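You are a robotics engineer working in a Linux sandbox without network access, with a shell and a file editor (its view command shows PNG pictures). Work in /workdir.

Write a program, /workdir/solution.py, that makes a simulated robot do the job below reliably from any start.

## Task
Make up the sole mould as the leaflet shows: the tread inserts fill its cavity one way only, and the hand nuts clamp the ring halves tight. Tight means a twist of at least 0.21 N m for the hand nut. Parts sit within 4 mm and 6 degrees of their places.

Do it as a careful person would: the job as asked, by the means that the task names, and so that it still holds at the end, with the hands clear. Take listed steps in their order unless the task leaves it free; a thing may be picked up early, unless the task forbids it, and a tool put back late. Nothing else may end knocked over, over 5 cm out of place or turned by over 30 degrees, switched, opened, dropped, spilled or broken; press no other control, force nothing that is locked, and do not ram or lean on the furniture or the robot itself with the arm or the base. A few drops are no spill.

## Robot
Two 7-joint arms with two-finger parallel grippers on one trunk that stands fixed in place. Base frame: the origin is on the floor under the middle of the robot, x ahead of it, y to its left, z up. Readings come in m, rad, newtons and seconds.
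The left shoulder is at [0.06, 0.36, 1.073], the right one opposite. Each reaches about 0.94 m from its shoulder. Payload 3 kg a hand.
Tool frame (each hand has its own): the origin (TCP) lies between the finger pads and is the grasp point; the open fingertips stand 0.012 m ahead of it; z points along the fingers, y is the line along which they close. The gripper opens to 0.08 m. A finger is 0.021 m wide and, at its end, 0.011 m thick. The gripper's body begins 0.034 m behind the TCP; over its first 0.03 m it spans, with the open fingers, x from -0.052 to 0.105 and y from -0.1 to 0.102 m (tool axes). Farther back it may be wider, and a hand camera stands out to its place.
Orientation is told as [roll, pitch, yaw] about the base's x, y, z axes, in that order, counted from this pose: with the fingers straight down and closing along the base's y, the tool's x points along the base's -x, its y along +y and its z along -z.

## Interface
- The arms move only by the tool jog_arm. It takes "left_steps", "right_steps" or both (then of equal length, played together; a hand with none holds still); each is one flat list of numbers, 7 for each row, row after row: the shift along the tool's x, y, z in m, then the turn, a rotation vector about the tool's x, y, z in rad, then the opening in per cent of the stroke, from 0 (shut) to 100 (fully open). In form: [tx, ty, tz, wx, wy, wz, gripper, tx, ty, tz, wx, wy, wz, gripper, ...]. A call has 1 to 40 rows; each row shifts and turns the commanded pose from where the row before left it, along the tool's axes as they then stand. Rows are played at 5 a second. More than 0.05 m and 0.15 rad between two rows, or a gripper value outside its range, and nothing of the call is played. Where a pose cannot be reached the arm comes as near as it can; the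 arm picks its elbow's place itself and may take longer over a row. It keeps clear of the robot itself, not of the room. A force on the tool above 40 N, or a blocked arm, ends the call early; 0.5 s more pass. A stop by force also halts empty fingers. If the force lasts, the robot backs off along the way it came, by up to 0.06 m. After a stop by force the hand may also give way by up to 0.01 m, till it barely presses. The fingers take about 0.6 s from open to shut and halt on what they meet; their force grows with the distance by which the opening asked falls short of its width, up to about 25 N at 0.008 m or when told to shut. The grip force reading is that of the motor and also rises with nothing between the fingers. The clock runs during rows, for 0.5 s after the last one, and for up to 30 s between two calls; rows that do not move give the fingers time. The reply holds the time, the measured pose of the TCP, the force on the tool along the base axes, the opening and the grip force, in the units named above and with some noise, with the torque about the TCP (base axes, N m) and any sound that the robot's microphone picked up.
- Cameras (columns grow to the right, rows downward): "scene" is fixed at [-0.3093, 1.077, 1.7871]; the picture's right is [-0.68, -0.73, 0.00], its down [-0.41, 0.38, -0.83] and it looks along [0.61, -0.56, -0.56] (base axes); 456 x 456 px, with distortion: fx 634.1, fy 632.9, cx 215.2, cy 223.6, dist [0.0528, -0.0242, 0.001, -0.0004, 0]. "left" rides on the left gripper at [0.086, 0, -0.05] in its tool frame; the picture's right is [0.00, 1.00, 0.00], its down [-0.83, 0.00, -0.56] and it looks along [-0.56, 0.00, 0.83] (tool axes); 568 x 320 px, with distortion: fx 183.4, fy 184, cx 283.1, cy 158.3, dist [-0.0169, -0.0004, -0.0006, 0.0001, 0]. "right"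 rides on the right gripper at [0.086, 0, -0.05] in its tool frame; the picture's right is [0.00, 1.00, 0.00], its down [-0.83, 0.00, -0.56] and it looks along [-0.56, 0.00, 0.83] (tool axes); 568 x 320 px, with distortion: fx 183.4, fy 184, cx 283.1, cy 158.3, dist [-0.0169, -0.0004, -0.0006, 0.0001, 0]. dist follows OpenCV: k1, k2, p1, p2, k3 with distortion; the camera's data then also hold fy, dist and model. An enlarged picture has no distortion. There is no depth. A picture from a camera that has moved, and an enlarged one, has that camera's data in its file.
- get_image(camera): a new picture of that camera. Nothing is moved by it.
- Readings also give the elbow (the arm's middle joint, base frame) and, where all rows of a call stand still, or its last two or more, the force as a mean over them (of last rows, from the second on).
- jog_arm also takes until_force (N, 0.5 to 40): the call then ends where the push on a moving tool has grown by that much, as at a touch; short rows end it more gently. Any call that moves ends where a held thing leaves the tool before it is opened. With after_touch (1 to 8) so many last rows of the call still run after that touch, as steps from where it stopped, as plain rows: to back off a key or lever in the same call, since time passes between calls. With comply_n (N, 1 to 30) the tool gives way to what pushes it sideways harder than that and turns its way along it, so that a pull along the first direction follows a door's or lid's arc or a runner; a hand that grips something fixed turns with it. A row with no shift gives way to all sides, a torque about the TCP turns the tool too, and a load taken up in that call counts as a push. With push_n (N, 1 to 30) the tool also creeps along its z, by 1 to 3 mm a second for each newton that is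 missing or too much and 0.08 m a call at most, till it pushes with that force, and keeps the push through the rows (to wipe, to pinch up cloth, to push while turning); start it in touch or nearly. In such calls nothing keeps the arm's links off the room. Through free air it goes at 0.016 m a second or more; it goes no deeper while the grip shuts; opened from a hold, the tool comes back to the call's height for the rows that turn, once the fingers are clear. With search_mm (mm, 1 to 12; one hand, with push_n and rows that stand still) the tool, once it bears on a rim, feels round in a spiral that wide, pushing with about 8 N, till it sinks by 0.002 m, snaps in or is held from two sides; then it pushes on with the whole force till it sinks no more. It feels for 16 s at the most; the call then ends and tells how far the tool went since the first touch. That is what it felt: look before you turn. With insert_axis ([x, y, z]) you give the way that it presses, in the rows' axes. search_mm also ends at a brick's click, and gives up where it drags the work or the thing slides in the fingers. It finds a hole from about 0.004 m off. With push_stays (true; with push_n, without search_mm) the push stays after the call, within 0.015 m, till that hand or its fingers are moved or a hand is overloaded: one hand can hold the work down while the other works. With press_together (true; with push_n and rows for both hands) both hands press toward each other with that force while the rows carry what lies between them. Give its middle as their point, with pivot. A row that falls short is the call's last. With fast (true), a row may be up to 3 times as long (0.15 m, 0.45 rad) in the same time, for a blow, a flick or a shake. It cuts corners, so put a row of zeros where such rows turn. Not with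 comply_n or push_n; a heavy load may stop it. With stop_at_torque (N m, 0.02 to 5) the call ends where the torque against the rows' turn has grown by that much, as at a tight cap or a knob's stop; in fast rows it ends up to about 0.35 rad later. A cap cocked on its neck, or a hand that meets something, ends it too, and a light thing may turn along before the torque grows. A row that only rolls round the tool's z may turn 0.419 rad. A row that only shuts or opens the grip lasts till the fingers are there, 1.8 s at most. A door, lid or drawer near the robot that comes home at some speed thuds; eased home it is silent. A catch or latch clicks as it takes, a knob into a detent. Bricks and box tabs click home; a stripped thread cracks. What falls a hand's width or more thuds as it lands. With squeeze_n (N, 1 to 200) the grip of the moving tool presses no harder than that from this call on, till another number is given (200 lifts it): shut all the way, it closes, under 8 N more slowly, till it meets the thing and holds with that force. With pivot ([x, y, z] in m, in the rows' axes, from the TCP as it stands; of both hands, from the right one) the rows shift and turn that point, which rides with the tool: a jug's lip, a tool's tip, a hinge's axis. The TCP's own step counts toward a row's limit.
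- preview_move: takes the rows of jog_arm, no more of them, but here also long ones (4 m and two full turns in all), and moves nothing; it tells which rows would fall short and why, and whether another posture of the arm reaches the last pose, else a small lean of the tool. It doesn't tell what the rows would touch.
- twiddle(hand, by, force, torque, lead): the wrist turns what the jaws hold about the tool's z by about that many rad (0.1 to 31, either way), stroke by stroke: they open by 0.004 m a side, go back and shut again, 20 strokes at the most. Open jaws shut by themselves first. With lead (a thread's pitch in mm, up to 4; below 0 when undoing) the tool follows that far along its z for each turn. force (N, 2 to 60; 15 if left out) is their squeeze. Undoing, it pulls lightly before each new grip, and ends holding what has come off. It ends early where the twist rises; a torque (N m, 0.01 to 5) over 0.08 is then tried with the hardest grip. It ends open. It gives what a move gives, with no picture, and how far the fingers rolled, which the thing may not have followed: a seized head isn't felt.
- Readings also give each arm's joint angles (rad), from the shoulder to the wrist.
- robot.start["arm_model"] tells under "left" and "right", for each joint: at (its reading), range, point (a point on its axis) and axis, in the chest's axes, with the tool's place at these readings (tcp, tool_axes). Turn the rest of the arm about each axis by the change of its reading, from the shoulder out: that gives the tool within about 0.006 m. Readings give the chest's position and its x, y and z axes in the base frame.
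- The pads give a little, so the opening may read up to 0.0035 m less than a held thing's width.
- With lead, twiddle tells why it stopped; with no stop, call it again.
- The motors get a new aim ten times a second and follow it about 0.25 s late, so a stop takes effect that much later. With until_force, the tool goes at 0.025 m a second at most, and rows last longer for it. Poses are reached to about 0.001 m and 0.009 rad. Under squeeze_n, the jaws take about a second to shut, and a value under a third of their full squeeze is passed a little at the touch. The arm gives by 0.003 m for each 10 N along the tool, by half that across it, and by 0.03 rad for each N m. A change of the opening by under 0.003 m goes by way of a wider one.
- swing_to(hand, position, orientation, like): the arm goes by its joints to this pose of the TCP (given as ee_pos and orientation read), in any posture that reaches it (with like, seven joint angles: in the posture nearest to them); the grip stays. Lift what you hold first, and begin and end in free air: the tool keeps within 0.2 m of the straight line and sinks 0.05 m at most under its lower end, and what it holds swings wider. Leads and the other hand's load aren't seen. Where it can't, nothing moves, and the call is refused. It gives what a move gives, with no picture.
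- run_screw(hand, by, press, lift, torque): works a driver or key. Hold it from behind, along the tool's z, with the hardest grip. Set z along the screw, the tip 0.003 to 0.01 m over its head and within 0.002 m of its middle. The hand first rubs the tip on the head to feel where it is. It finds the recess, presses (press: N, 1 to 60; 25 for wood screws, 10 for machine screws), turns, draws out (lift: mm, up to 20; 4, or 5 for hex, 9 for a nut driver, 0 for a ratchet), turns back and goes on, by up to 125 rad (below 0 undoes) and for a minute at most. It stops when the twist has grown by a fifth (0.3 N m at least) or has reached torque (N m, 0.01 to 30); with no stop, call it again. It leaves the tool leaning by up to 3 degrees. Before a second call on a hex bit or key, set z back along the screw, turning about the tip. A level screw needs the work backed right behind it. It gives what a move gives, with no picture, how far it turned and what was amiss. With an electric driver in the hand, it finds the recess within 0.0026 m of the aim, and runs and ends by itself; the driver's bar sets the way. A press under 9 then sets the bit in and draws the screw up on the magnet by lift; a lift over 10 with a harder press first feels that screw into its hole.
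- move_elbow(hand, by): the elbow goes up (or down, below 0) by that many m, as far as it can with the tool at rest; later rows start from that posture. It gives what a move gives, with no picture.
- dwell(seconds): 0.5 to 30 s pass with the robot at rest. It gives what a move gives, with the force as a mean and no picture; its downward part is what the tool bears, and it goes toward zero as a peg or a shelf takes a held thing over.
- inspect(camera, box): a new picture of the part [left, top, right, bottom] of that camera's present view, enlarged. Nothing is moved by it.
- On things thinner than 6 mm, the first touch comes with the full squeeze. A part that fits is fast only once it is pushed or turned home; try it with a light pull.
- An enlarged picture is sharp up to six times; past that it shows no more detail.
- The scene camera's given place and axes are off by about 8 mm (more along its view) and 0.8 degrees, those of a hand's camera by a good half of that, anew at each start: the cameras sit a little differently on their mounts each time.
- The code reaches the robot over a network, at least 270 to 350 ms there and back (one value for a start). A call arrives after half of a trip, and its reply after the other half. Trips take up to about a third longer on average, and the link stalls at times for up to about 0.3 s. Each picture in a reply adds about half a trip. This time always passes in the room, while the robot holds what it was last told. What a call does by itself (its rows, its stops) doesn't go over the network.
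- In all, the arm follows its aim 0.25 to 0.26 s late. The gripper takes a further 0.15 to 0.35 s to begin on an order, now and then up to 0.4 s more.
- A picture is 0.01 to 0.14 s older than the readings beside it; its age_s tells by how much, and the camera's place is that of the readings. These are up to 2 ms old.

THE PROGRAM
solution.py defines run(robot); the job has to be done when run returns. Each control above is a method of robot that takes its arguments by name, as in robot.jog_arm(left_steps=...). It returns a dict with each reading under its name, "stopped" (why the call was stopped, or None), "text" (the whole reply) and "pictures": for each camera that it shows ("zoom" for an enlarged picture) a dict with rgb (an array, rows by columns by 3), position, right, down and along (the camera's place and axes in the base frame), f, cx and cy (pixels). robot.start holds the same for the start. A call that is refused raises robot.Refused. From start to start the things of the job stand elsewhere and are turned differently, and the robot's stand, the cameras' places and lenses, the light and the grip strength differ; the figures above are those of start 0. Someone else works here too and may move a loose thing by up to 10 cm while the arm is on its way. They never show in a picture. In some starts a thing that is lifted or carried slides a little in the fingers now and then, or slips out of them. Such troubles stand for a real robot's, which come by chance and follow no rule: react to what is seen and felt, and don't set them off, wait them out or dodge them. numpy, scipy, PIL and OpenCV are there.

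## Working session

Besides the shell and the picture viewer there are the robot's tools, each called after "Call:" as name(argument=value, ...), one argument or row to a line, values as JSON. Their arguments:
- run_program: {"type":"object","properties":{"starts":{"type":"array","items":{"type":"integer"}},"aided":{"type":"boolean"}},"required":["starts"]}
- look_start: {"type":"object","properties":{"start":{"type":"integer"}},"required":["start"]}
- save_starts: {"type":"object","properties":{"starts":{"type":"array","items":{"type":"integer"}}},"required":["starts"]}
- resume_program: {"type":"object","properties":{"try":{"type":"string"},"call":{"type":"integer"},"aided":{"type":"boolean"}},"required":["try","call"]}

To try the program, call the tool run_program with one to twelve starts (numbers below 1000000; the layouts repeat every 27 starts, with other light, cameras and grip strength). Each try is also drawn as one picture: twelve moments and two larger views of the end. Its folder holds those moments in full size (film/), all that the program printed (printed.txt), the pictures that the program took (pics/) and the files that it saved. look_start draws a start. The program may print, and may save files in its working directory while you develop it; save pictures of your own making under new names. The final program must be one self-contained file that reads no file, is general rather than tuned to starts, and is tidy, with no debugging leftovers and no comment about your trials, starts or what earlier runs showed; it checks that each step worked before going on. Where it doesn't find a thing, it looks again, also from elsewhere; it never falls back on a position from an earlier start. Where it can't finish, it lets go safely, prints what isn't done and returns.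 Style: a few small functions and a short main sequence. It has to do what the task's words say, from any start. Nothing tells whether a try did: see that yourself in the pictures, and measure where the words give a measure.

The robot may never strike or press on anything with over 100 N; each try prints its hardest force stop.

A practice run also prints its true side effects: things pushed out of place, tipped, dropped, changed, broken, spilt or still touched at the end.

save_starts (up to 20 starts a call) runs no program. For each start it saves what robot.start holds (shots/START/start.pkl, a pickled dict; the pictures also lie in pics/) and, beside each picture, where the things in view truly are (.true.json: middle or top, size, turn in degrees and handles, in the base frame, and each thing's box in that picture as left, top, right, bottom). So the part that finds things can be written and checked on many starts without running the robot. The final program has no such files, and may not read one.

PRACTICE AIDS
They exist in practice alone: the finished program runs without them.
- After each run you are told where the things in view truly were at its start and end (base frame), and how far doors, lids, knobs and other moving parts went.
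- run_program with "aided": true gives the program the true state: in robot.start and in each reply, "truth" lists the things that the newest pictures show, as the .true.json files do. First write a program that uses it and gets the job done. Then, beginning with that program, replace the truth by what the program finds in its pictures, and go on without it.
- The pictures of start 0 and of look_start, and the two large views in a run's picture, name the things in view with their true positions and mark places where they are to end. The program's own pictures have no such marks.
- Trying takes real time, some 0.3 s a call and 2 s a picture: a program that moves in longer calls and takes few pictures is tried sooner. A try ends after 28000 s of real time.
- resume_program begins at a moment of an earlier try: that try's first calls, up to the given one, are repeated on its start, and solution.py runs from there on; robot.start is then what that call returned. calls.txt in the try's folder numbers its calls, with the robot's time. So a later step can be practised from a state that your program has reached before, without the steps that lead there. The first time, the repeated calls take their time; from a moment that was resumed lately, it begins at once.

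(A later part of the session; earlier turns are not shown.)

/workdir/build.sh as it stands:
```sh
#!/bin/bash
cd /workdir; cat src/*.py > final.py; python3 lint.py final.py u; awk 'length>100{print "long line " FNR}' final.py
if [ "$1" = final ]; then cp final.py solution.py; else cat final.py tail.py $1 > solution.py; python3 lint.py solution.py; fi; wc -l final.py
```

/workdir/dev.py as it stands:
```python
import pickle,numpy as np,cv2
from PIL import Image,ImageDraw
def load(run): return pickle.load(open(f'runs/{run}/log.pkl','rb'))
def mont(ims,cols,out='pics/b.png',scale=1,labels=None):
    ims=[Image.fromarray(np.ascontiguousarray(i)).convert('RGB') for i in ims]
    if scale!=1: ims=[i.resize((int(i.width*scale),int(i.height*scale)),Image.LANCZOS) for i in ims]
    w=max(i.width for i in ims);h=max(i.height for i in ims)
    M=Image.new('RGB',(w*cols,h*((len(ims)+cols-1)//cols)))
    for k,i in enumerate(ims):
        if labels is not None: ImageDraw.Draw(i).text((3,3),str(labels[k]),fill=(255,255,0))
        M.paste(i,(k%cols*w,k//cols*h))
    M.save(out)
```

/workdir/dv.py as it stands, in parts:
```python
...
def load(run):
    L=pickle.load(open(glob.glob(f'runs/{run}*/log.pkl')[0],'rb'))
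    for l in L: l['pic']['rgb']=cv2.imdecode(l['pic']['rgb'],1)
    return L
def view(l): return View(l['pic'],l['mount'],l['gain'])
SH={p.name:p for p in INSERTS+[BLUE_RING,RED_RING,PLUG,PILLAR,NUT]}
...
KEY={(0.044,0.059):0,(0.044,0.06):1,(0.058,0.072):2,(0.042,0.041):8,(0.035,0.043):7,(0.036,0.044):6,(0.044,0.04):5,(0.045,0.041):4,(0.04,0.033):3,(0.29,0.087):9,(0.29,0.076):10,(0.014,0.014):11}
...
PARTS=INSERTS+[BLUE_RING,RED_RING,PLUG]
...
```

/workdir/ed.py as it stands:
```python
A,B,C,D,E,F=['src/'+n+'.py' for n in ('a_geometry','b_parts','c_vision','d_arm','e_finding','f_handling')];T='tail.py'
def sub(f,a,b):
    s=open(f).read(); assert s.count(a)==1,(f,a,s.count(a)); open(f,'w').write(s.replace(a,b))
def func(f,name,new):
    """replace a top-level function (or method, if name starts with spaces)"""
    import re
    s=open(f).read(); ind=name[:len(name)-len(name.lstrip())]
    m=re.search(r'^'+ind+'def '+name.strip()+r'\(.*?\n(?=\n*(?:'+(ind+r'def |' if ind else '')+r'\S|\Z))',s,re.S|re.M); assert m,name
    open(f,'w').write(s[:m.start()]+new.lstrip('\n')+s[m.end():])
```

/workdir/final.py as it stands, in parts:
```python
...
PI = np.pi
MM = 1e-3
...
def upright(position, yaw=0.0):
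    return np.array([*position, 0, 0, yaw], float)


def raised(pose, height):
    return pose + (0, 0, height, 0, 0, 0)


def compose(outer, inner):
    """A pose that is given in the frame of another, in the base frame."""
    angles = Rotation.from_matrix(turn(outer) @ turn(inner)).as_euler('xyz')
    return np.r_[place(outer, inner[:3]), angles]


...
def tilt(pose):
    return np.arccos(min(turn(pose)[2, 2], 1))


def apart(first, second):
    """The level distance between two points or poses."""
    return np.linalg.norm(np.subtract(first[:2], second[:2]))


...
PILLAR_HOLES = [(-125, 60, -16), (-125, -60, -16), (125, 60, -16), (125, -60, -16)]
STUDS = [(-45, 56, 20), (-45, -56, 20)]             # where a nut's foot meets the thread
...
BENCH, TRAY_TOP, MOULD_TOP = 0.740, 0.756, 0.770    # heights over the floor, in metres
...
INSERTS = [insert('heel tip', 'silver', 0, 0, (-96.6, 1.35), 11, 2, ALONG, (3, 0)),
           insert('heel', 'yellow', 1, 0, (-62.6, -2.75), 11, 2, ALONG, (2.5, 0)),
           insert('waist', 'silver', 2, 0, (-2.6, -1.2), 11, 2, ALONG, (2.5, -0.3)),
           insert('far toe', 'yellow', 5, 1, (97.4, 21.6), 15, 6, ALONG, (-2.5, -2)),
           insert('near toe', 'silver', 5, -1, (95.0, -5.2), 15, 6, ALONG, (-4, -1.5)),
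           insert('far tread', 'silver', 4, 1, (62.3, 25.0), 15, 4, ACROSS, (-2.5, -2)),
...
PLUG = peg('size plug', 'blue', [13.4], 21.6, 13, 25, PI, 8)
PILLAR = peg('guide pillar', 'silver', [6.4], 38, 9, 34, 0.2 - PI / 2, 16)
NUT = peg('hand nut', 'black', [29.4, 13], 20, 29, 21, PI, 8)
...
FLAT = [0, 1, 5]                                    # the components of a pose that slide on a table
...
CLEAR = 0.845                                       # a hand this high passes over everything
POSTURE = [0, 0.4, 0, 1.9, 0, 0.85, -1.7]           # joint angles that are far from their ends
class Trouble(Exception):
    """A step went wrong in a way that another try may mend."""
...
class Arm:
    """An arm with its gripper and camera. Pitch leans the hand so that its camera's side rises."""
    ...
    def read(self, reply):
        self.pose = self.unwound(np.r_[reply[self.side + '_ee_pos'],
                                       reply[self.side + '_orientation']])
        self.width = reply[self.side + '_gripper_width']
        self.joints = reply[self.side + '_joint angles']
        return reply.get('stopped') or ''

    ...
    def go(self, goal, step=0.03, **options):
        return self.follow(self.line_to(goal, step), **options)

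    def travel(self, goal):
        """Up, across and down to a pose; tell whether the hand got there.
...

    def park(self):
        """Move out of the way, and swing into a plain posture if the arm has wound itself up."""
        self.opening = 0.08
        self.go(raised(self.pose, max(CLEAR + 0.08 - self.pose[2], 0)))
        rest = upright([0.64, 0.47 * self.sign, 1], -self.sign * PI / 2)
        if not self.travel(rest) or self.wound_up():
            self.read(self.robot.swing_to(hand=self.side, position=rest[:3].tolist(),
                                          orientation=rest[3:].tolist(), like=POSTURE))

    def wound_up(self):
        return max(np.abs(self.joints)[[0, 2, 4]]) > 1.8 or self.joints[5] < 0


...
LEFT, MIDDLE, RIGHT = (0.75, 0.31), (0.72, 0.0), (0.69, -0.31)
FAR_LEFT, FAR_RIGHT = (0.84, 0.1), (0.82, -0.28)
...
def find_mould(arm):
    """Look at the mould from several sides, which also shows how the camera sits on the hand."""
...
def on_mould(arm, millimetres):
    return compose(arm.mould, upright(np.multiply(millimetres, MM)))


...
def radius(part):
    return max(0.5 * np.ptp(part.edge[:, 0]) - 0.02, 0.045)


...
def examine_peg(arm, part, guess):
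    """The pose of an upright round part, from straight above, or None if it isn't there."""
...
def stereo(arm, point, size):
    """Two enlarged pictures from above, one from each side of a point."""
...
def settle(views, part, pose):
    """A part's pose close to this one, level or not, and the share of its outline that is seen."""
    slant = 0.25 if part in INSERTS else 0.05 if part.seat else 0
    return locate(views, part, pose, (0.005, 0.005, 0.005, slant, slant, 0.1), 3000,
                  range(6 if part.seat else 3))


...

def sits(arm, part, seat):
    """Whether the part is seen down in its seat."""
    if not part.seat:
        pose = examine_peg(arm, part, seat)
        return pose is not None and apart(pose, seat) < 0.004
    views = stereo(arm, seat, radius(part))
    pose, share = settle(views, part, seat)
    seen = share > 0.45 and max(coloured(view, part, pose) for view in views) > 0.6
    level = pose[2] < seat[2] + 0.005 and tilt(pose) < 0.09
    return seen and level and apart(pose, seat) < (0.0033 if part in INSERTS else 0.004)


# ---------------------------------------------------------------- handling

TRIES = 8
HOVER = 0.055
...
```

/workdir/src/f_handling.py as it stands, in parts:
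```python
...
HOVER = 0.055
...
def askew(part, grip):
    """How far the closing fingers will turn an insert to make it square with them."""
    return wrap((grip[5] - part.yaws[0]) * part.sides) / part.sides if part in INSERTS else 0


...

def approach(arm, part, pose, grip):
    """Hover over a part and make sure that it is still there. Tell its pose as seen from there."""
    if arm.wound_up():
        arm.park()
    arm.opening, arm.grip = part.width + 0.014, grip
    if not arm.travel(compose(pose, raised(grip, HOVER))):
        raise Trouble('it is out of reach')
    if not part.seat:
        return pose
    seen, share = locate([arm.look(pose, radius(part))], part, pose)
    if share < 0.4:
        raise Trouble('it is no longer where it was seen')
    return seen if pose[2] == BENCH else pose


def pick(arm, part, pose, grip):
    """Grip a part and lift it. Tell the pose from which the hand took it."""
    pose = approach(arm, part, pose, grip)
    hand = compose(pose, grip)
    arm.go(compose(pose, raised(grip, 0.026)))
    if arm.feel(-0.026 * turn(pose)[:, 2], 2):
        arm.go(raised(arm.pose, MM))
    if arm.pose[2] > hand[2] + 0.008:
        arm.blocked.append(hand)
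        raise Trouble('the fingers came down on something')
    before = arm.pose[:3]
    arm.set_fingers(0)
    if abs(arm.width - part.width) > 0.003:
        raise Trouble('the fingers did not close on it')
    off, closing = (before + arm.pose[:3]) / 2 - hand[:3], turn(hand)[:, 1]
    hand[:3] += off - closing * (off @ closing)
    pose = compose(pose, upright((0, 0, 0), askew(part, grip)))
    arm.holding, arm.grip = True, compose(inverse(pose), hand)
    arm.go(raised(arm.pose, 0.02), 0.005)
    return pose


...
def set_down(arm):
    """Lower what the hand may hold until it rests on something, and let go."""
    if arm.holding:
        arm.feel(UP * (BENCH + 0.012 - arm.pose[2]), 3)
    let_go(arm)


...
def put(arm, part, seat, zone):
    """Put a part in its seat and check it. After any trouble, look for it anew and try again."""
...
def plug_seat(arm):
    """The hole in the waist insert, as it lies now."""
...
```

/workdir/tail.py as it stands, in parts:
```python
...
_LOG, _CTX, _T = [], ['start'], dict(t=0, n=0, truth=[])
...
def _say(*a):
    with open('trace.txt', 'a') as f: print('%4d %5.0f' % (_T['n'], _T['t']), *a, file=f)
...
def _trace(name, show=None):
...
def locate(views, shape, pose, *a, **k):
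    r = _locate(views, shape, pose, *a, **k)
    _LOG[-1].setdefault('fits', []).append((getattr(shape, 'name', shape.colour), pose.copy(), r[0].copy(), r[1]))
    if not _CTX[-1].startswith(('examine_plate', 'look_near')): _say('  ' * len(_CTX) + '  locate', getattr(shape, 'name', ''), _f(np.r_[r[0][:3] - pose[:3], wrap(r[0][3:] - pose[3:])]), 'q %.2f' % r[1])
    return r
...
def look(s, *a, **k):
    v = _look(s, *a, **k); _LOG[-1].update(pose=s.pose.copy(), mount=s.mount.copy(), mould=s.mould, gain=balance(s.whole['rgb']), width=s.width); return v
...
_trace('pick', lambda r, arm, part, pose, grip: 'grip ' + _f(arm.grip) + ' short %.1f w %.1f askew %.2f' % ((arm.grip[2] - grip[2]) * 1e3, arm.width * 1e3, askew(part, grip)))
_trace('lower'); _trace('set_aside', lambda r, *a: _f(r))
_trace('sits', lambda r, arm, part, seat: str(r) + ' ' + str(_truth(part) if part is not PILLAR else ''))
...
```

```bash
cd /workdir && sed -n '/red ring half/,$p' runs/027_start12/trace.txt | cut -c1-330 | head -70; cat runs/027_start12/printed.txt | tail -20 | cut -c1-300
```

```text
 833  1579         examine_plate:red ring half 0.80
 833  1579       find:red ring half (881.9 -298.1 740.0 | 0.0 0.0 -82.4) [([0.858, -0.288, 0.755], -82.0, 0)]
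 836  1587           locate red ring half (-1.2 -2.2 0.0 | 0.0 0.0 -0.3) q 0.60
 841  1599         pick:red ring half grip (0.0 -2.2 26.8 | 0.0 11.5 -90.0) short 4.5 w 51.8 askew 0.00
 860  1644    !! the right tool went since the first touch: [0.0007, 0.0021, 0.0005]
 879  1675       bring:red ring half TROUBLE it did not go in, and is back where it was (876.4 -300.6 820.1 | 0.0 11.5 187.4) w 57.5
 887  1686         locate red ring half (3.4 1.7 -1.4 | -3.6 -0.8 -0.0) q 0.27
 887  1686       sits:red ring half False [([0.858, -0.288, 0.755], -85.0, 0)]
 893  1695         look_near:red ring half (883.0 -299.7 740.0 | 0.0 0.0 -84.7) [([0.858, -0.288, 0.755], -85.0, 0)]
 893  1695       find:red ring half (883.0 -299.7 740.0 | 0.0 0.0 -84.7) [([0.858, -0.288, 0.755], -85.0, 0)]
 896  1728           locate red ring half (-1.6 -1.4 0.0 | 0.0 0.0 -0.0) q 0.63
 901  1741         pick:red ring half grip (0.0 -1.1 27.6 | 0.0 11.5 -90.0) short 5.3 w 51.7 askew 0.00
 916  1779    !! the right tool went since the first touch: [-0.0021, 0.0029, -0.0005]
 936  1812       bring:red ring half TROUBLE it did not go in, and is back where it was (880.4 -302.1 812.0 | 0.1 10.9 185.0) w 57.5
 944  1825         locate red ring half (4.8 2.7 0.7 | 7.0 -0.6 0.0) q 0.26
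 944  1825       sits:red ring half False [([0.859, -0.287, 0.755], -87.0, 0)]
 950  1834         look_near:red ring half (881.8 -301.2 740.0 | 0.0 0.0 -87.4) [([0.859, -0.287, 0.755], -87.0, 0)]
 950  1834       find:red ring half (881.8 -301.2 740.0 | 0.0 0.0 -87.4) [([0.859, -0.287, 0.755], -87.0, 0)]
 953  1867           locate red ring half (-0.1 -0.3 0.0 | 0.0 0.0 -0.0) q 0.63
 958  1880         pick:red ring half grip (-0.0 -2.4 27.4 | 0.0 11.5 -90.0) short 5.1 w 51.8 askew 0.00
 960  1884    !! stopped in row 11 (right hand): the held thing left the tool; the commanded pose is now the measured one
 960  1884         lower:red ring half TROUBLE it slipped out of the fingers (790.2 -106.9 850.4 | 0.3 11.6 180.9) w 0.0
 971  1897    SLIP [('guide pillar', [0.75, -0.125, 0.773], -90.0, 0), ('ring half', [0.608, 0.002, 0.785], 6.0, 11)]
 977  1905         locate red ring half (-0.5 4.8 -3.8 | 3.2 -0.6 -5.9) q 0.00
 977  1905       sits:red ring half False [([0.816, -0.186, 0.755], -89.0, 0)]
 983  1913         look_near:red ring half None [([0.816, -0.186, 0.755], -89.0, 0)]
 987  1947         examine_plate:red ring half 0.90
 987  1947       find:red ring half (837.2 -199.9 740.0 | 0.0 0.0 -88.9) [([0.816, -0.186, 0.755], -89.0, 0)]
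 990  1953           locate red ring half (1.1 -1.3 0.0 | 0.0 0.0 -0.2) q 0.65
 995  1965         pick:red ring half grip (-0.0 1.0 26.1 | 0.0 5.7 -90.0) short 4.2 w 51.5 askew 0.00
1010  1996    !! the right tool went since the first touch: [-0.0005, 0.0006, -0.0109]
1010  1996    !! stopped in row 12 (right hand): it sank and bears again, or is held from two sides; the commanded pose is now the measured one
1029  2025       bring:red ring half TROUBLE it did not go in, and is back where it was (840.1 -200.8 820.2 | 0.1 5.8 180.7) w 57.6
1037  2034         locate red ring half (4.4 0.5 -0.3 | -1.5 -1.3 -0.1) q 0.23
1037  2034       sits:red ring half False [([0.817, -0.186, 0.755], -91.0, 0)]
1043  2042         look_near:red ring half (838.7 -200.8 740.0 | 0.0 0.0 -91.0) [([0.817, -0.186, 0.755], -91.0, 0)]
1043  2042       find:red ring half (838.7 -200.8 740.0 | 0.0 0.0 -91.0) [([0.817, -0.186, 0.755], -91.0, 0)]
1046  2075           locate red ring half (1.0 0.7 0.0 | 0.0 0.0 0.1) q 0.49
1051  2088         pick:red ring half grip (0.0 -0.2 25.3 | 0.0 5.7 -90.0) short 3.5 w 51.7 askew 0.00
1052  2089    !! heard: thud, thud
1072  2118         locate red ring half (1.7 -0.3 1.1 | -0.1 0.2 -0.2) q 0.86
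1072  2118       sits:red ring half True [([0.729, 0.0, 0.785], -90.0, 0)]
1072  2118     put:red ring half DONE
1078  2127           locate hand nut (1.7 1.2 0.0 | 0.0 0.0 0.0) q 0.77
1078  2127       find:hand nut (659.6 -354.3 756.0 | 0.0 0.0 -90.0) []
1085  2144         pick:hand nut grip (-2.0 0.0 19.4 | 0.0 0.0 180.0) short -1.6 w 28.6 askew 0.00
1103  2173    !! the right tool went since the first touch: [0.0, 0.0, -0.0005]
1103  2173    !! stopped in row 12 (right hand): it sank and bears again, or is held from two sides; the commanded pose is now the measured one
1104  2175    !! stopped in row 1 (right hand): the held thing left the tool; the commanded pose is now the measured one
1104  2175         lower:hand nut TROUBLE it slipped out of the fingers (749.9 49.4 846.7 | 0.5 0.4 90.1) w 0.0
1115  2188    SLIP [('heel insert', [0.69, 0.064, 0.77], -90.0, 0), ('waist insert', [0.69, 0.02, 0.77], -90.0, 0), ('size plug', [0.689, 0.03, 0.771], -91.0, 0), ('guide pillar', [0.751, 0.125, 0.773], -83.0, 3), ('ring half', [0.268, 0.123, 0.008], -85.0, 164), ('ring half', [0.729, 0.0, 0.785], -90.0, 0)]
1121  2195         look_near:hand nut None []
1127  2214           locate hand nut (1.9 2.0 0.0 | 0.0 0.0 0.0) q 0.89
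1127  2214       find:hand nut (645.6 -270.4 756.0 | 0.0 0.0 -90.0) []
1134  2232         pick:hand nut grip (-1.1 0.0 19.7 | 0.0 0.0 180.0) short -1.3 w 28.9 askew 0.00
1152  2273    !! the right tool went since the first touch: [0.0, -0.0031, 0.0]
1166  2294       bring:hand nut TROUBLE it did not go in, and is back where it was (644.7 -269.3 831.9 | 0.2 -0.5 90.1) w 35.0
1174  2304         look_near:hand nut None []
1180  2324           locate hand nut (2.5 1.3 0.0 | 0.0 0.0 0.0) q 0.86
1180  2324       find:hand nut (644.9 -271.2 756.0 | 0.0 0.0 -90.0) []
1187  2341         pick:hand nut grip (-0.7 0.0 20.5 | 0.0 0.0 180.0) short -0.5 w 28.7 askew 0.00
1205  2381    !! the right tool went since the first touch: [-0.0026, -0.0003, -0.0001]
1223  2406       bring:hand nut TROUBLE it did not go in, and is back where it was (645.4 -272.0 830.9 | -0.3 0.1 89.8) w 35.0
1234  2432             locate hand nut (0.0 -0.6 0.0 | 0.0 0.0 0.0) q 0.67
1234  2432         look_near:hand nut (644.5 -272.0 754.2 | 0.0 0.0 -82.6) []
1234  2432       find:hand nut (644.5 -272.0 754.2 | 0.0 0.0 -82.6) []
1241  2449         pick:hand nut grip (-0.1 0.0 21.3 | 0.0 0.0 180.0) short 0.3 w 28.6 askew 0.00
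1259  2490    !! the right tool went since the first touch: [0.0006, -0.0027, 0.0]
1277  2516       bring:hand nut TROUBLE it did not go in, and is back where it was (645.5 -271.6 828.8 | 0.0 0.1 97.6) w 34.8
1288  2544             locate hand nut (-0.1 0.1 0.0 | 0.0 0.0 0.0) q 0.89
heel insert: it is no longer where it was seen
near toe insert: it slipped out of the fingers
far ball insert: it slipped out of the fingers
SKIPPED lost twice blue ring half
red ring half: it did not go in, and is back where it was
red ring half: it did not go in, and is back where it was
red ring half: it slipped out of the fingers
red ring half: it did not go in, and is back where it was
hand nut: it slipped out of the fingers
hand nut: it did not go in, and is back where it was
hand nut: it did not go in, and is back where it was
hand nut: it did not go in, and is back where it was
hand nut: it did not go in, and is back where it was
hand nut: it did not go in, and is back where it was
hand nut: it did not go in, and is back where it was
hand nut: it did not go in, and is back where it was
SKIPPED the hand nut did not go in
```

View /workdir/runs/027_start12/film.png

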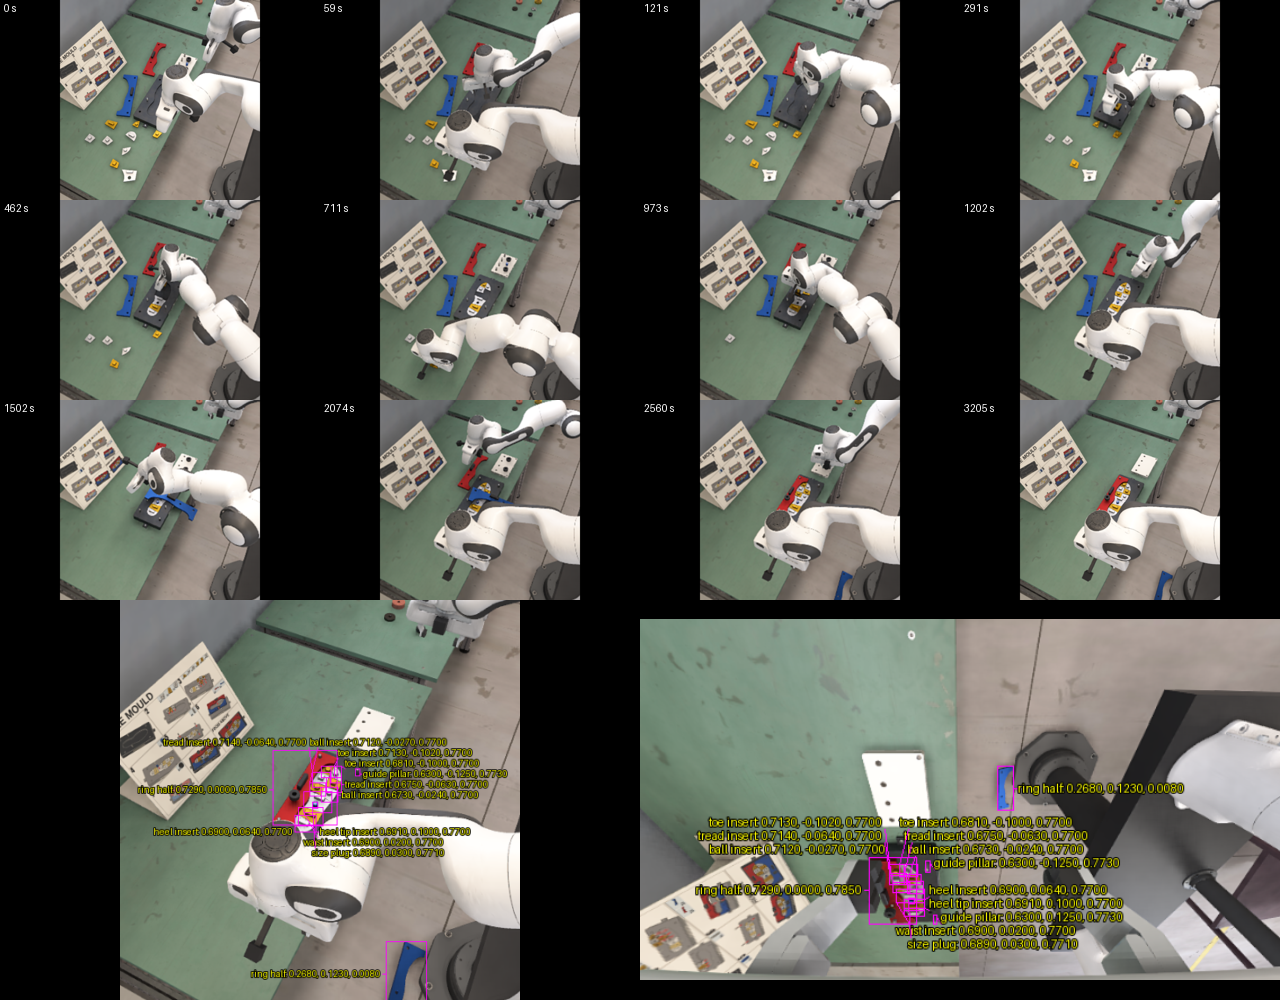

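```bash
cd /workdir && cat > q3.py <<'EOF'
from dv import *
import os
for d in sorted(glob.glob('runs/030*')+glob.glob('runs/027_start1[0234]')+glob.glob('runs/027_start[789]')):
    L=load(os.path.basename(d)+'/../'+os.path.basename(d)) if 0 else None
    L=pickle.load(open(d+'/log.pkl','rb'))
    S=[l for l in L if l['tag'].split(' > ')[-1].startswith('sits') and 'insert' in l['tag']]
    for a,b in zip(S[::2],S[1::2]):
        for l in (a,b): l['pic']['rgb']=cv2.imdecode(l['pic']['rgb'],1)
        name=a['tag'].split(':')[-1]; part=SH[name]; V=[view(a),view(b)]
        seat=compose(a['mould'],upright(np.multiply(part.seat,MM)))
        p,q=settle(V,part,seat); p2,q2=locate(V,part,seat,(0.005,0.005,0.003,0,0,0.1),1500,FLAT+[2])
        i=[x.name for x in PARTS].index(name)
        t=[(t['centre'],t['tilt']) for t in b['truth'] or [] if KEY.get(tuple(t['size'][:2]))==i]
        flag=tilt(p)>0.07 or q2<q-0.05 or q<0.55 or (t and (t[0][1] or t[0][0][2]!=0.77))
        if flag: print(d[5:],b['n'],name,'free q %.2f tilt %.1f dz %.1f'%(q,np.degrees(tilt(p)),(p[2]-seat[2])*1e3),'level q %.2f dz %.1f dxy %.1f'%(q2,(p2[2]-seat[2])*1e3,apart(p2,seat)*1e3),t,flush=True)
EOF
time python3 q3.py
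```

```text
027_start12 119 heel insert free q 0.29 tilt 4.1 dz -4.4 level q 0.28 dz -4.2 dxy 2.2 [([0.803, 0.225, 0.75], 0)]
027_start12 199 waist insert free q 0.81 tilt 1.5 dz -0.9 level q 0.75 dz -1.2 dxy 0.7 [([0.69, 0.019, 0.77], 0)]
027_start12 284 near toe insert free q 0.40 tilt 15.9 dz -7.9 level q 0.33 dz -9.1 dxy 1.7 [([0.708, 0.348, 0.75], 0)]
027_start12 439 far ball insert free q 0.25 tilt 21.3 dz 11.4 level q 0.20 dz 9.9 dxy 5.7 [([0.7, 0.321, 0.75], 0)]
027_start13 207 far toe insert free q 0.67 tilt 6.6 dz 1.3 level q 0.63 dz -0.8 dxy 2.1 [([0.715, -0.101, 0.77], 0)]
027_start13 320 far tread insert free q 0.23 tilt 21.4 dz -1.7 level q 0.24 dz -3.4 dxy 4.2 [([0.818, 0.293, 0.75], 0)]
027_start14 108 heel tip insert free q 0.69 tilt 4.9 dz 0.6 level q 0.63 dz -0.1 dxy 0.4 [([0.691, 0.1, 0.77], 0)]
027_start14 173 waist insert free q 0.75 tilt 1.3 dz -0.3 level q 0.63 dz -0.6 dxy 2.6 [([0.69, 0.016, 0.77], 0)]
027_start14 244 near toe insert free q 0.89 tilt 2.5 dz -3.4 level q 0.83 dz -1.9 dxy 0.7 [([0.681, -0.099, 0.77], 0)]
027_start14 262 far tread insert free q 0.24 tilt 10.5 dz -3.9 level q 0.24 dz -2.8 dxy 3.8 [([0.83, 0.264, 0.75], 0)]
027_start7 191 waist insert free q 0.88 tilt 2.3 dz -2.1 level q 0.78 dz -2.4 dxy 1.3 [([0.69, 0.018, 0.77], 0)]
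027_start7 206 far toe insert free q 0.27 tilt 20.0 dz -4.7 level q 0.24 dz -9.2 dxy 1.3 [([0.761, 0.288, 0.75], 0)]
027_start7 313 far tread insert free q 0.26 tilt 7.5 dz 0.2 level q 0.24 dz -1.3 dxy 2.3 [([0.805, 0.272, 0.75], 0)]
027_start7 346 far tread insert free q 0.22 tilt 21.8 dz -2.4 level q 0.23 dz 1.3 dxy 2.4 [([0.784, 0.209, 0.75], 0)]
027_start7 409 far tread insert free q 0.22 tilt 15.9 dz 1.6 level q 0.24 dz 2.1 dxy 0.4 [([0.785, 0.208, 0.75], 0)]
027_start7 503 near tread insert free q 0.26 tilt 16.6 dz 3.1 level q 0.19 dz 2.1 dxy 0.4 [([0.738, 0.447, 0.75], 0)]
027_start7 545 near tread insert free q 0.23 tilt 15.9 dz 2.7 level q 0.19 dz -2.4 dxy 3.3 [([0.739, 0.446, 0.75], 0)]
027_start9 171 waist insert free q 0.27 tilt 2.8 dz -0.5 level q 0.27 dz -1.0 dxy 4.2 [([0.662, 0.246, 0.75], 0)]
030_start15 289 near toe insert free q 0.85 tilt 1.9 dz -0.5 level q 0.80 dz -0.4 dxy 0.6 [([0.68, -0.099, 0.77], 0)]
030_start15 304 far tread insert free q 0.13 tilt 5.6 dz -3.5 level q 0.12 dz -4.9 dxy 4.6 [([0.838, 0.391, 0.75], 0)]
030_start16 87 heel tip insert free q 0.28 tilt 6.8 dz -5.5 level q 0.27 dz -5.2 dxy 0.7 [([0.773, 0.274, 0.75], 0)]
030_start16 203 waist insert free q 0.77 tilt 1.8 dz -0.7 level q 0.68 dz -1.0 dxy 0.7 [([0.69, 0.019, 0.77], 0)]
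030_start17 245 near toe insert free q 0.87 tilt 3.4 dz 0.5 level q 0.78 dz 0.9 dxy 1.3 [([0.681, -0.1, 0.77], 0)]
030_start17 269 far tread insert free q 0.19 tilt 33.3 dz -2.9 level q 0.15 dz -3.2 dxy 5.2 [([0.938, 0.284, 0.75], 0)]
030_start17 294 far tread insert free q 0.26 tilt 26.5 dz -10.7 level q 0.14 dz 3.0 dxy 5.9 [([0.938, 0.285, 0.75], 0)]
030_start17 319 far tread insert free q 0.13 tilt 19.9 dz 1.1 level q 0.13 dz 1.3 dxy 4.6 [([0.938, 0.286, 0.75], 0)]
030_start17 344 far tread insert free q 0.29 tilt 27.3 dz 0.3 level q 0.26 dz -10.3 dxy 0.8 [([0.938, 0.285, 0.75], 0)]
030_start17 369 far tread insert free q 0.21 tilt 10.8 dz -3.2 level q 0.24 dz -3.9 dxy 5.0 [([0.938, 0.286, 0.75], 0)]
030_start17 394 far tread insert free q 0.22 tilt 18.2 dz 1.5 level q 0.25 dz -2.7 dxy 5.2 [([0.939, 0.287, 0.75], 0)]
030_start17 419 far tread insert free q 0.19 tilt 25.4 dz 13.5 level q 0.15 dz 11.9 dxy 8.6 [([0.939, 0.286, 0.75], 0)]
030_start17 444 far tread insert free q 0.27 tilt 25.6 dz -8.2 level q 0.15 dz 4.4 dxy 6.0 [([0.939, 0.285, 0.75], 0)]
030_start18 174 waist insert free q 0.70 tilt 1.6 dz -0.2 level q 0.61 dz -0.5 dxy 0.4 [([0.69, 0.018, 0.77], 0)]
030_start18 208 far toe insert free q 0.67 tilt 6.9 dz 1.5 level q 0.65 dz -0.7 dxy 1.1 [([0.715, -0.102, 0.77], 0)]
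030_start19 127 heel insert free q 0.24 tilt 14.2 dz 3.2 level q 0.24 dz -2.6 dxy 5.1 [([0.846, 0.263, 0.75], 0)]
030_start19 200 waist insert free q 0.83 tilt 2.2 dz -2.2 level q 0.71 dz -2.2 dxy 0.8 [([0.69, 0.018, 0.77], 0)]
030_start7 305 far tread insert free q 0.59 tilt 8.6 dz -0.8 level q 0.62 dz -1.0 dxy 1.7 [([0.714, -0.064, 0.77], 0)]
030_start7 405 near ball insert free q 0.52 tilt 0.8 dz 0.5 level q 0.57 dz 0.3 dxy 2.0 [([0.672, -0.025, 0.77], 0)]
real	1m55.553s
user	1m20.816s
sys	0m31.791s
```

```bash
cd /workdir && cp -r src old/src_030 && cat > e1.py <<'EOF'
from ed import *
func(F,'approach','''
def approach(arm, part, pose, grip):
    """Hover over a part and make sure that it is still there. Tell its pose as seen from there."""
    if arm.wound_up():
        arm.park()
    arm.opening, arm.grip = part.width + 0.014 + 0.02 * abs(askew(part, grip)), grip
    if not arm.travel(compose(pose, raised(grip, HOVER))):
        raise Trouble('it is out of reach')
    if part is PILLAR:
        return pose
    view = arm.look(pose, radius(part))
    seen, share = locate([view], part, pose) if part.seat else (pose, coloured(view, part, pose))
    if share < 0.4:
        raise Trouble('it is no longer where it was seen')
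    return seen if pose[2] == BENCH else pose
''')
sub(F,'''    if abs(arm.width - part.width) > 0.003:
        raise''','''    if not -0.003 < arm.width - part.width < 0.003 + 0.015 * abs(askew(part, grip)):
        raise''')
sub(F,'''    pose = compose(pose, upright((0, 0, 0), askew(part, grip)))
''','''    if arm.width < part.width + MM:
        pose = compose(pose, upright((0, 0, 0), askew(part, grip)))
''')
func(E,'sits','''
def sits(arm, part, seat):
    """Whether the part is seen down in its seat."""
    if not part.seat:
        pose = examine_peg(arm, part, seat)
        return pose is not None and apart(pose, seat) < 0.004
    views = stereo(arm, seat, radius(part))
    pose, share = settle(views, part, seat)
    level = locate(views, part, seat, (0.005, 0.005, 0.003, 0, 0, 0.1), 1500, FLAT + [2])
    if level[1] > share - 0.05:
        pose, share = level
    seen = share > 0.45 and max(coloured(view, part, pose) for view in views) > 0.6
    down = pose[2] < seat[2] + 0.005 and tilt(pose) < 0.09
    return seen and down and apart(pose, seat) < (0.0033 if part in INSERTS else 0.004)
''')
func(D,'    park','''
    def park(self):
        """Move out of the way, and swing into a plain posture if the arm has wound itself up."""
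        rest, self.opening = upright([0.64, 0.47 * self.sign, 1], -self.sign * PI / 2), 0.08
        if apart(self.pose, rest) < 0.01:
            return
        self.go(raised(self.pose, max(CLEAR + 0.08 - self.pose[2], 0)))
        if not self.travel(rest) or self.wound_up():
            self.read(self.robot.swing_to(hand=self.side, position=rest[:3].tolist(),
                                          orientation=rest[3:].tolist(), like=POSTURE))
''')
func(F,'run','''
def withdraw(arm):
    """Put down what the hand may still hold and take the hand clear."""
    try:
        if arm.holding:
            set_down(arm)
        arm.park()
    except (Trouble, arm.robot.Refused) as reason:
        print(f'The {arm.side} hand could not be taken clear: {reason}')


def run(robot):
    left, right = Arm(robot, 'left'), Arm(robot, 'right')
    steps = [(left, part, part.seat, LEFT) for part in INSERTS] + [(right, PLUG, None, RIGHT)]
    steps += [(right, PILLAR, foot, RIGHT) for foot in PILLAR_HOLES]
    steps += [(left, BLUE_RING, BLUE_RING.seat, FAR_LEFT), (right, RED_RING, RED_RING.seat, FAR_RIGHT)]
    steps += [(right, NUT, stud, RIGHT) for stud in STUDS]
    try:
        for arm, other in ((right, left), (left, right)):
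            other.park()
            find_mould(arm)
        while steps:
            arm, part, seat, zone = steps[0]
            (right if arm is left else left).park()
            put(arm, part, on_mould(arm, seat) if seat else plug_seat(arm), zone)
            del steps[0]
    except (Unfinished, Trouble, robot.Refused) as reason:
        print(f'Stopped: {reason}. Not done:', ', '.join(step[1].name for step in steps))
    withdraw(left)
    withdraw(right)
''')
sub(F,"""    steps += [(left, BLUE_RING, BLUE_RING.seat, FAR_LEFT), (right, RED_RING, RED_RING.seat, FAR_RIGHT)]
""","""    steps += [(left, BLUE_RING, BLUE_RING.seat, FAR_LEFT),
              (right, RED_RING, RED_RING.seat, FAR_RIGHT)]
""")
sub(T,"_trace('lower');","""_col = coloured
def coloured(*a):
    r = _col(*a)
    if _CTX[-1].startswith('pick'): _say('      coloured %.2f' % r)
    return r
_trace('lower');""")
EOF
python3 e1.py && ./build.sh && tail -45 src/f_handling.py
```

```text
unused: ['run']
1023 final.py
        if fastened(arm, seat) if part is NUT else sits(arm, part, seat):
            return
    raise Unfinished(f'the {part.name} ' + ('was not found' if pose is None else 'did not go in'))


def plug_seat(arm):
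    """The hole in the waist insert, as it lies now."""
    seat = on_mould(arm, WAIST.seat)
    arm.aim(seat, 0.17)
    pose, share = locate([arm.look(seat)], WAIST, seat)
    if share < 0.4:
        raise Unfinished('the waist insert is not in its seat')
    return compose(pose, upright(np.multiply(PLUG_HOLE, MM)))


def withdraw(arm):
    """Put down what the hand may still hold and take the hand clear."""
    try:
        if arm.holding:
            set_down(arm)
        arm.park()
    except (Trouble, arm.robot.Refused) as reason:
        print(f'The {arm.side} hand could not be taken clear: {reason}')


def run(robot):
    left, right = Arm(robot, 'left'), Arm(robot, 'right')
    steps = [(left, part, part.seat, LEFT) for part in INSERTS] + [(right, PLUG, None, RIGHT)]
    steps += [(right, PILLAR, foot, RIGHT) for foot in PILLAR_HOLES]
    steps += [(left, BLUE_RING, BLUE_RING.seat, FAR_LEFT),
              (right, RED_RING, RED_RING.seat, FAR_RIGHT)]
    steps += [(right, NUT, stud, RIGHT) for stud in STUDS]
    try:
        for arm, other in ((right, left), (left, right)):
            other.park()
            find_mould(arm)
        while steps:
            arm, part, seat, zone = steps[0]
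            (right if arm is left else left).park()
            put(arm, part, on_mould(arm, seat) if seat else plug_seat(arm), zone)
            del steps[0]
    except (Unfinished, Trouble, robot.Refused) as reason:
        print(f'Stopped: {reason}. Not done:', ', '.join(step[1].name for step in steps))
    withdraw(left)
    withdraw(right)
```

Call:
run_program(
  starts=[3,8,9,12,13,17],
  aided=true,
)

```text
start 3: the program ran to its end; ended at 1851 s after 806 calls; force stops 0; side effects: none; picture: runs/031_start3/film.png
truly, at the start (base frame, m): heel tip insert middle [0.729, 0.318, 0.75], turned 93.0 degrees; heel insert middle [0.802, 0.223, 0.75], turned -82.0 degrees; waist insert middle [0.626, 0.451, 0.75], turned -69.0 degrees; size plug middle [0.642, -0.307, 0.767], turned -104.0 degrees; ball insert middle [0.805, 0.451, 0.75], turned 8.0 degrees; ball insert middle [0.629, 0.205, 0.75], turned -9.0 degrees; tread insert middle [0.734, 0.422, 0.75], turned -99.0 degrees; tread insert middle [0.81, 0.292, 0.75], turned 177.0 degrees; toe insert middle [0.61, 0.288, 0.75], turned -135.0 degrees; toe insert middle [0.7, 0.232, 0.75], turned -110.0 degrees; guide pillar middle [0.698, -0.249, 0.763], turned -90.0 degrees; guide pillar middle [0.698, -0.293, 0.763], turned -90.0 degrees; guide pillar middle [0.698, -0.337, 0.763], turned -90.0 degrees; guide pillar middle [0.698, -0.381, 0.763], turned -90.0 degrees; ring half middle [0.905, 0.126, 0.755], turned -91.0 degrees; ring half middle [0.878, -0.198, 0.755], turned -78.0 degrees
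truly, at the end (base frame, m): heel tip insert middle [0.69, 0.099, 0.77], turned -90.0 degrees; heel insert middle [0.689, 0.063, 0.77], turned -90.0 degrees; waist insert middle [0.69, 0.019, 0.77], turned -90.0 degrees; size plug middle [0.688, 0.029, 0.771], turned -78.0 degrees; ball insert middle [0.671, -0.025, 0.77], turned -89.0 degrees; ball insert middle [0.711, -0.026, 0.77], turned -89.0 degrees; tread insert middle [0.675, -0.065, 0.77], turned -90.0 degrees; tread insert middle [0.714, -0.062, 0.77], turned -89.0 degrees; toe insert middle [0.692, 0.21, 0.749], turned 79.0 degrees; toe insert middle [0.715, -0.101, 0.77], turned -90.0 degrees; guide pillar middle [0.751, 0.125, 0.773], turned -79.0 degrees; guide pillar middle [0.63, 0.125, 0.773], turned -97.0 degrees; guide pillar middle [0.751, -0.125, 0.773], turned -101.0 degrees; ring half middle [0.659, -0.001, 0.785], turned -90.0 degrees; ring half middle [0.729, -0.001, 0.785], turned -90.0 degrees; hand nut middle [0.746, 0.045, 0.792], turned -110.0 degrees
near toe insert: it slipped out of the fingers
SKIPPED lost twice near toe insert
hand nut: it is no longer where it was seen

start 8: the program ran to its end; ended at 1858 s after 828 calls; force stops 0; side effects: none; picture: runs/031_start8/film.png
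truly, at the start (base frame, m): heel tip insert middle [0.72, 0.315, 0.75], turned 72.0 degrees; heel insert middle [0.865, 0.249, 0.75], turned -42.0 degrees; waist insert middle [0.629, 0.412, 0.75], turned -76.0 degrees; size plug middle [0.645, -0.315, 0.767], turned -90.0 degrees; ball insert middle [0.863, 0.408, 0.75], turned -21.0 degrees; ball insert middle [0.635, 0.231, 0.75], turned -39.0 degrees; tread insert middle [0.729, 0.425, 0.75], turned -124.0 degrees; tread insert middle [0.82, 0.339, 0.75], turned 160.0 degrees; toe insert middle [0.622, 0.311, 0.75], turned -137.0 degrees; toe insert middle [0.765, 0.235, 0.75], turned -93.0 degrees; guide pillar middle [0.698, -0.249, 0.763], turned -90.0 degrees; guide pillar middle [0.698, -0.293, 0.763], turned -90.0 degrees; guide pillar middle [0.698, -0.337, 0.763], turned -90.0 degrees; guide pillar middle [0.698, -0.381, 0.763], turned -90.0 degrees; ring half middle [0.892, 0.04, 0.755], turned -83.0 degrees; ring half middle [0.855, -0.318, 0.755], turned -99.0 degrees
truly, at the end (base frame, m): heel tip insert middle [0.689, 0.099, 0.77], turned -90.0 degrees; heel insert middle [0.689, 0.062, 0.77], turned -90.0 degrees; waist insert middle [0.69, 0.018, 0.77], turned -90.0 degrees; size plug middle [0.689, 0.028, 0.771], turned -90.0 degrees; ball insert middle [0.671, -0.026, 0.77], turned -90.0 degrees; ball insert middle [0.71, -0.027, 0.77], turned -90.0 degrees; tread insert middle [0.674, -0.062, 0.77], turned -91.0 degrees; tread insert middle [0.713, -0.063, 0.77], turned -90.0 degrees; toe insert middle [0.682, -0.099, 0.77], turned -90.0 degrees; toe insert middle [0.715, -0.102, 0.77], turned -90.0 degrees; guide pillar middle [0.751, 0.125, 0.773], turned -101.0 degrees; guide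 pillar middle [0.63, 0.125, 0.773], turned -93.0 degrees; guide pillar middle [0.751, -0.125, 0.773], turned -101.0 degrees; guide pillar middle [0.63, -0.125, 0.773], turned -84.0 degrees; ring half middle [0.658, -0.001, 0.785], turned -90.0 degrees; ring half middle [0.729, -0.001, 0.785], turned -90.0 degrees

start 9: the program ran to its end; ended at 2072 s after 906 calls; force stops 0; side effects: none; picture: runs/031_start9/film.png
truly, at the start (base frame, m): heel tip insert middle [0.717, 0.308, 0.75], turned 69.0 degrees; heel insert middle [0.81, 0.261, 0.75], turned -97.0 degrees; waist insert middle [0.647, 0.442, 0.75], turned -84.0 degrees; size plug middle [0.654, -0.314, 0.767], turned -84.0 degrees; ball insert middle [0.854, 0.4, 0.75], turned -3.0 degrees; ball insert middle [0.609, 0.197, 0.75], turned -14.0 degrees; tread insert middle [0.729, 0.393, 0.75], turned -83.0 degrees; tread insert middle [0.806, 0.333, 0.75], turned 165.0 degrees; toe insert middle [0.746, 0.195, 0.75], turned -90.0 degrees; toe insert middle [0.806, 0.189, 0.75], turned -105.0 degrees; guide pillar middle [0.698, -0.249, 0.763], turned -90.0 degrees; guide pillar middle [0.698, -0.293, 0.763], turned -90.0 degrees; guide pillar middle [0.698, -0.337, 0.763], turned -90.0 degrees; guide pillar middle [0.698, -0.381, 0.763], turned -90.0 degrees; ring half middle [0.928, 0.115, 0.755], turned -91.0 degrees; ring half middle [0.882, -0.259, 0.755], turned -109.0 degrees
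truly, at the end (base frame, m): heel tip insert middle [0.689, 0.099, 0.77], turned -90.0 degrees; heel insert middle [0.69, 0.062, 0.77], turned -90.0 degrees; waist insert middle [0.69, 0.018, 0.77], turned -91.0 degrees; size plug middle [0.69, 0.029, 0.771], turned -89.0 degrees; ball insert middle [0.672, -0.029, 0.77], turned -89.0 degrees; ball insert middle [0.712, -0.028, 0.77], turned -90.0 degrees; tread insert middle [0.676, -0.064, 0.77], turned -89.0 degrees; tread insert middle [0.714, -0.064, 0.77], turned -89.0 degrees; toe insert middle [0.681, -0.1, 0.77], turned -89.0 degrees; toe insert middle [0.714, -0.102, 0.77], turned -89.0 degrees; guide pillar middle [0.751, 0.125, 0.773], turned -79.0 degrees; guide pillar middle [0.63, 0.125, 0.773], turned -85.0 degrees; guide pillar middle [0.751, -0.125, 0.773], turned -79.0 degrees; guide pillar middle [0.63, -0.125, 0.773], turned -86.0 degrees; ring half middle [0.658, -0.001, 0.785], turned -90.0 degrees; ring half middle [0.729, -0.001, 0.785], turned -90.0 degrees
far ball insert: the fingers came down on something
far ball insert: the fingers came down on something
near ball insert: it slipped out of the fingers
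hand nut: it slipped out of the fingers

start 12: the program ran to its end; ended at 1955 s after 862 calls; force stops 0; side effects: none; picture: runs/031_start12/film.png
truly, at the start (base frame, m): heel tip insert middle [0.726, 0.261, 0.75], turned 86.0 degrees; heel insert middle [0.859, 0.25, 0.75], turned -88.0 degrees; waist insert middle [0.633, 0.448, 0.75], turned -63.0 degrees; size plug middle [0.655, -0.315, 0.767], turned -98.0 degrees; ball insert middle [0.908, 0.372, 0.75], turned -9.0 degrees; ball insert middle [0.611, 0.197, 0.75], turned -10.0 degrees; tread insert middle [0.723, 0.43, 0.75], turned -90.0 degrees; tread insert middle [0.821, 0.343, 0.75], turned 166.0 degrees; toe insert middle [0.706, 0.348, 0.75], turned -150.0 degrees; toe insert middle [0.738, 0.189, 0.75], turned -84.0 degrees; guide pillar middle [0.698, -0.249, 0.763], turned -90.0 degrees; guide pillar middle [0.698, -0.293, 0.763], turned -90.0 degrees; guide pillar middle [0.698, -0.337, 0.763], turned -90.0 degrees; guide pillar middle [0.698, -0.381, 0.763], turned -90.0 degrees; ring half middle [0.881, 0.045, 0.755], turned -70.0 degrees; ring half middle [0.858, -0.288, 0.755], turned -82.0 degrees
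truly, at the end (base frame, m): heel tip insert middle [0.691, 0.1, 0.77], turned -90.0 degrees; heel insert middle [0.69, 0.064, 0.77], turned -90.0 degrees; waist insert middle [0.69, 0.018, 0.77], turned -89.0 degrees; size plug middle [0.688, 0.028, 0.771], turned -91.0 degrees; ball insert middle [0.673, -0.028, 0.77], turned -90.0 degrees; ball insert middle [0.712, -0.028, 0.77], turned -90.0 degrees; tread insert middle [0.676, -0.064, 0.77], turned -90.0 degrees; tread insert middle [0.714, -0.064, 0.77], turned -90.0 degrees; toe insert middle [0.681, -0.1, 0.77], turned -89.0 degrees; toe insert middle [0.714, -0.102, 0.77], turned -90.0 degrees; guide pillar middle [0.751, 0.125, 0.773], turned -84.0 degrees; guide pillar middle [0.63, 0.125, 0.773], turned -87.0 degrees; guide pillar middle [0.751, -0.125, 0.773], turned -101.0 degrees; guide pillar middle [0.63, -0.125, 0.773], turned -88.0 degrees; ring half middle [0.658, -0.001, 0.785], turned -90.0 degrees; ring half middle [0.729, -0.001, 0.785], turned -90.0 degrees
waist insert: it is no longer where it was seen
far ball insert: it slipped out of the fingers

start 13: the program ran to its end; ended at 1765 s after 797 calls; force stops 0; side effects: none; picture: runs/031_start13/film.png
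truly, at the start (base frame, m): heel tip insert middle [0.723, 0.326, 0.75], turned 70.0 degrees; heel insert middle [0.798, 0.173, 0.75], turned -67.0 degrees; waist insert middle [0.641, 0.422, 0.75], turned -60.0 degrees; size plug middle [0.645, -0.315, 0.767], turned -90.0 degrees; ball insert middle [0.934, 0.395, 0.75], turned -11.0 degrees; ball insert middle [0.648, 0.246, 0.75], turned -8.0 degrees; tread insert middle [0.728, 0.423, 0.75], turned -94.0 degrees; tread insert middle [0.901, 0.294, 0.75], turned 144.0 degrees; toe insert middle [0.642, 0.334, 0.75], turned -102.0 degrees; toe insert middle [0.742, 0.253, 0.75], turned -106.0 degrees; guide pillar middle [0.698, -0.249, 0.763], turned -90.0 degrees; guide pillar middle [0.698, -0.293, 0.763], turned -90.0 degrees; guide pillar middle [0.698, -0.337, 0.763], turned -90.0 degrees; guide pillar middle [0.698, -0.381, 0.763], turned -90.0 degrees; ring half middle [0.906, 0.061, 0.755], turned -87.0 degrees; ring half middle [0.829, -0.328, 0.755], turned -85.0 degrees
truly, at the end (base frame, m): heel tip insert middle [0.69, 0.1, 0.77], turned -91.0 degrees; heel insert middle [0.689, 0.063, 0.77], turned -91.0 degrees; waist insert middle [0.689, 0.018, 0.77], turned -89.0 degrees; size plug middle [0.688, 0.029, 0.771], turned -90.0 degrees; ball insert middle [0.672, -0.026, 0.77], turned -90.0 degrees; ball insert middle [0.712, -0.025, 0.77], turned -90.0 degrees; tread insert middle [0.675, -0.064, 0.77], turned -89.0 degrees; tread insert middle [0.714, -0.063, 0.77], turned -90.0 degrees; toe insert middle [0.682, -0.1, 0.77], turned -89.0 degrees; toe insert middle [0.715, -0.102, 0.77], turned -90.0 degrees; guide pillar middle [0.751, 0.125, 0.773], turned -79.0 degrees; guide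 pillar middle [0.631, 0.125, 0.773], turned -79.0 degrees; guide pillar middle [0.75, -0.125, 0.773], turned -91.0 degrees; guide pillar middle [0.63, -0.125, 0.773], turned -85.0 degrees; ring half middle [0.658, -0.001, 0.785], turned -90.0 degrees; ring half middle [0.729, -0.001, 0.785], turned -90.0 degrees

start 17: the program ran to its end; ended at 1828 s after 787 calls; force stops 1, the hardest at 46 N; side effects: none; picture: runs/031_start17/film.png
truly, at the start (base frame, m): heel tip insert middle [0.723, 0.326, 0.75], turned 70.0 degrees; heel insert middle [0.81, 0.258, 0.75], turned -77.0 degrees; waist insert middle [0.648, 0.416, 0.75], turned -34.0 degrees; size plug middle [0.645, -0.315, 0.767], turned -90.0 degrees; ball insert middle [0.85, 0.359, 0.75], turned 10.0 degrees; ball insert middle [0.635, 0.244, 0.75], turned -26.0 degrees; tread insert middle [0.734, 0.453, 0.75], turned -108.0 degrees; tread insert middle [0.938, 0.285, 0.75], turned 134.0 degrees; toe insert middle [0.642, 0.326, 0.75], turned -131.0 degrees; toe insert middle [0.699, 0.256, 0.75], turned -97.0 degrees; guide pillar middle [0.698, -0.249, 0.763], turned -90.0 degrees; guide pillar middle [0.698, -0.293, 0.763], turned -90.0 degrees; guide pillar middle [0.698, -0.337, 0.763], turned -90.0 degrees; guide pillar middle [0.698, -0.381, 0.763], turned -90.0 degrees; ring half middle [0.9, 0.057, 0.755], turned -98.0 degrees; ring half middle [0.869, -0.311, 0.755], turned -118.0 degrees
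truly, at the end (base frame, m): heel tip insert middle [0.689, 0.099, 0.77], turned -90.0 degrees; heel insert middle [0.689, 0.062, 0.77], turned -90.0 degrees; waist insert middle [0.69, 0.018, 0.77], turned -90.0 degrees; size plug middle [0.688, 0.029, 0.771], turned -89.0 degrees; ball insert middle [0.672, -0.027, 0.77], turned -89.0 degrees; ball insert middle [0.711, -0.026, 0.77], turned -89.0 degrees; tread insert middle [0.675, -0.064, 0.77], turned -90.0 degrees; tread insert middle [0.713, -0.063, 0.77], turned -90.0 degrees; toe insert middle [0.681, -0.1, 0.77], turned -89.0 degrees; toe insert middle [0.715, -0.102, 0.77], turned -91.0 degrees; guide pillar middle [0.751, 0.125, 0.773], turned -87.0 degrees; guide pillar middle [0.63, 0.125, 0.773], turned -86.0 degrees; guide pillar middle [0.75, -0.125, 0.773], turned -98.0 degrees; guide pillar middle [0.63, -0.125, 0.773], turned -93.0 degrees; ring half middle [0.658, -0.001, 0.785], turned -90.0 degrees; ring half middle [0.729, 0.0, 0.785], turned -90.0 degrees
heel insert: it is no longer where it was seen
```

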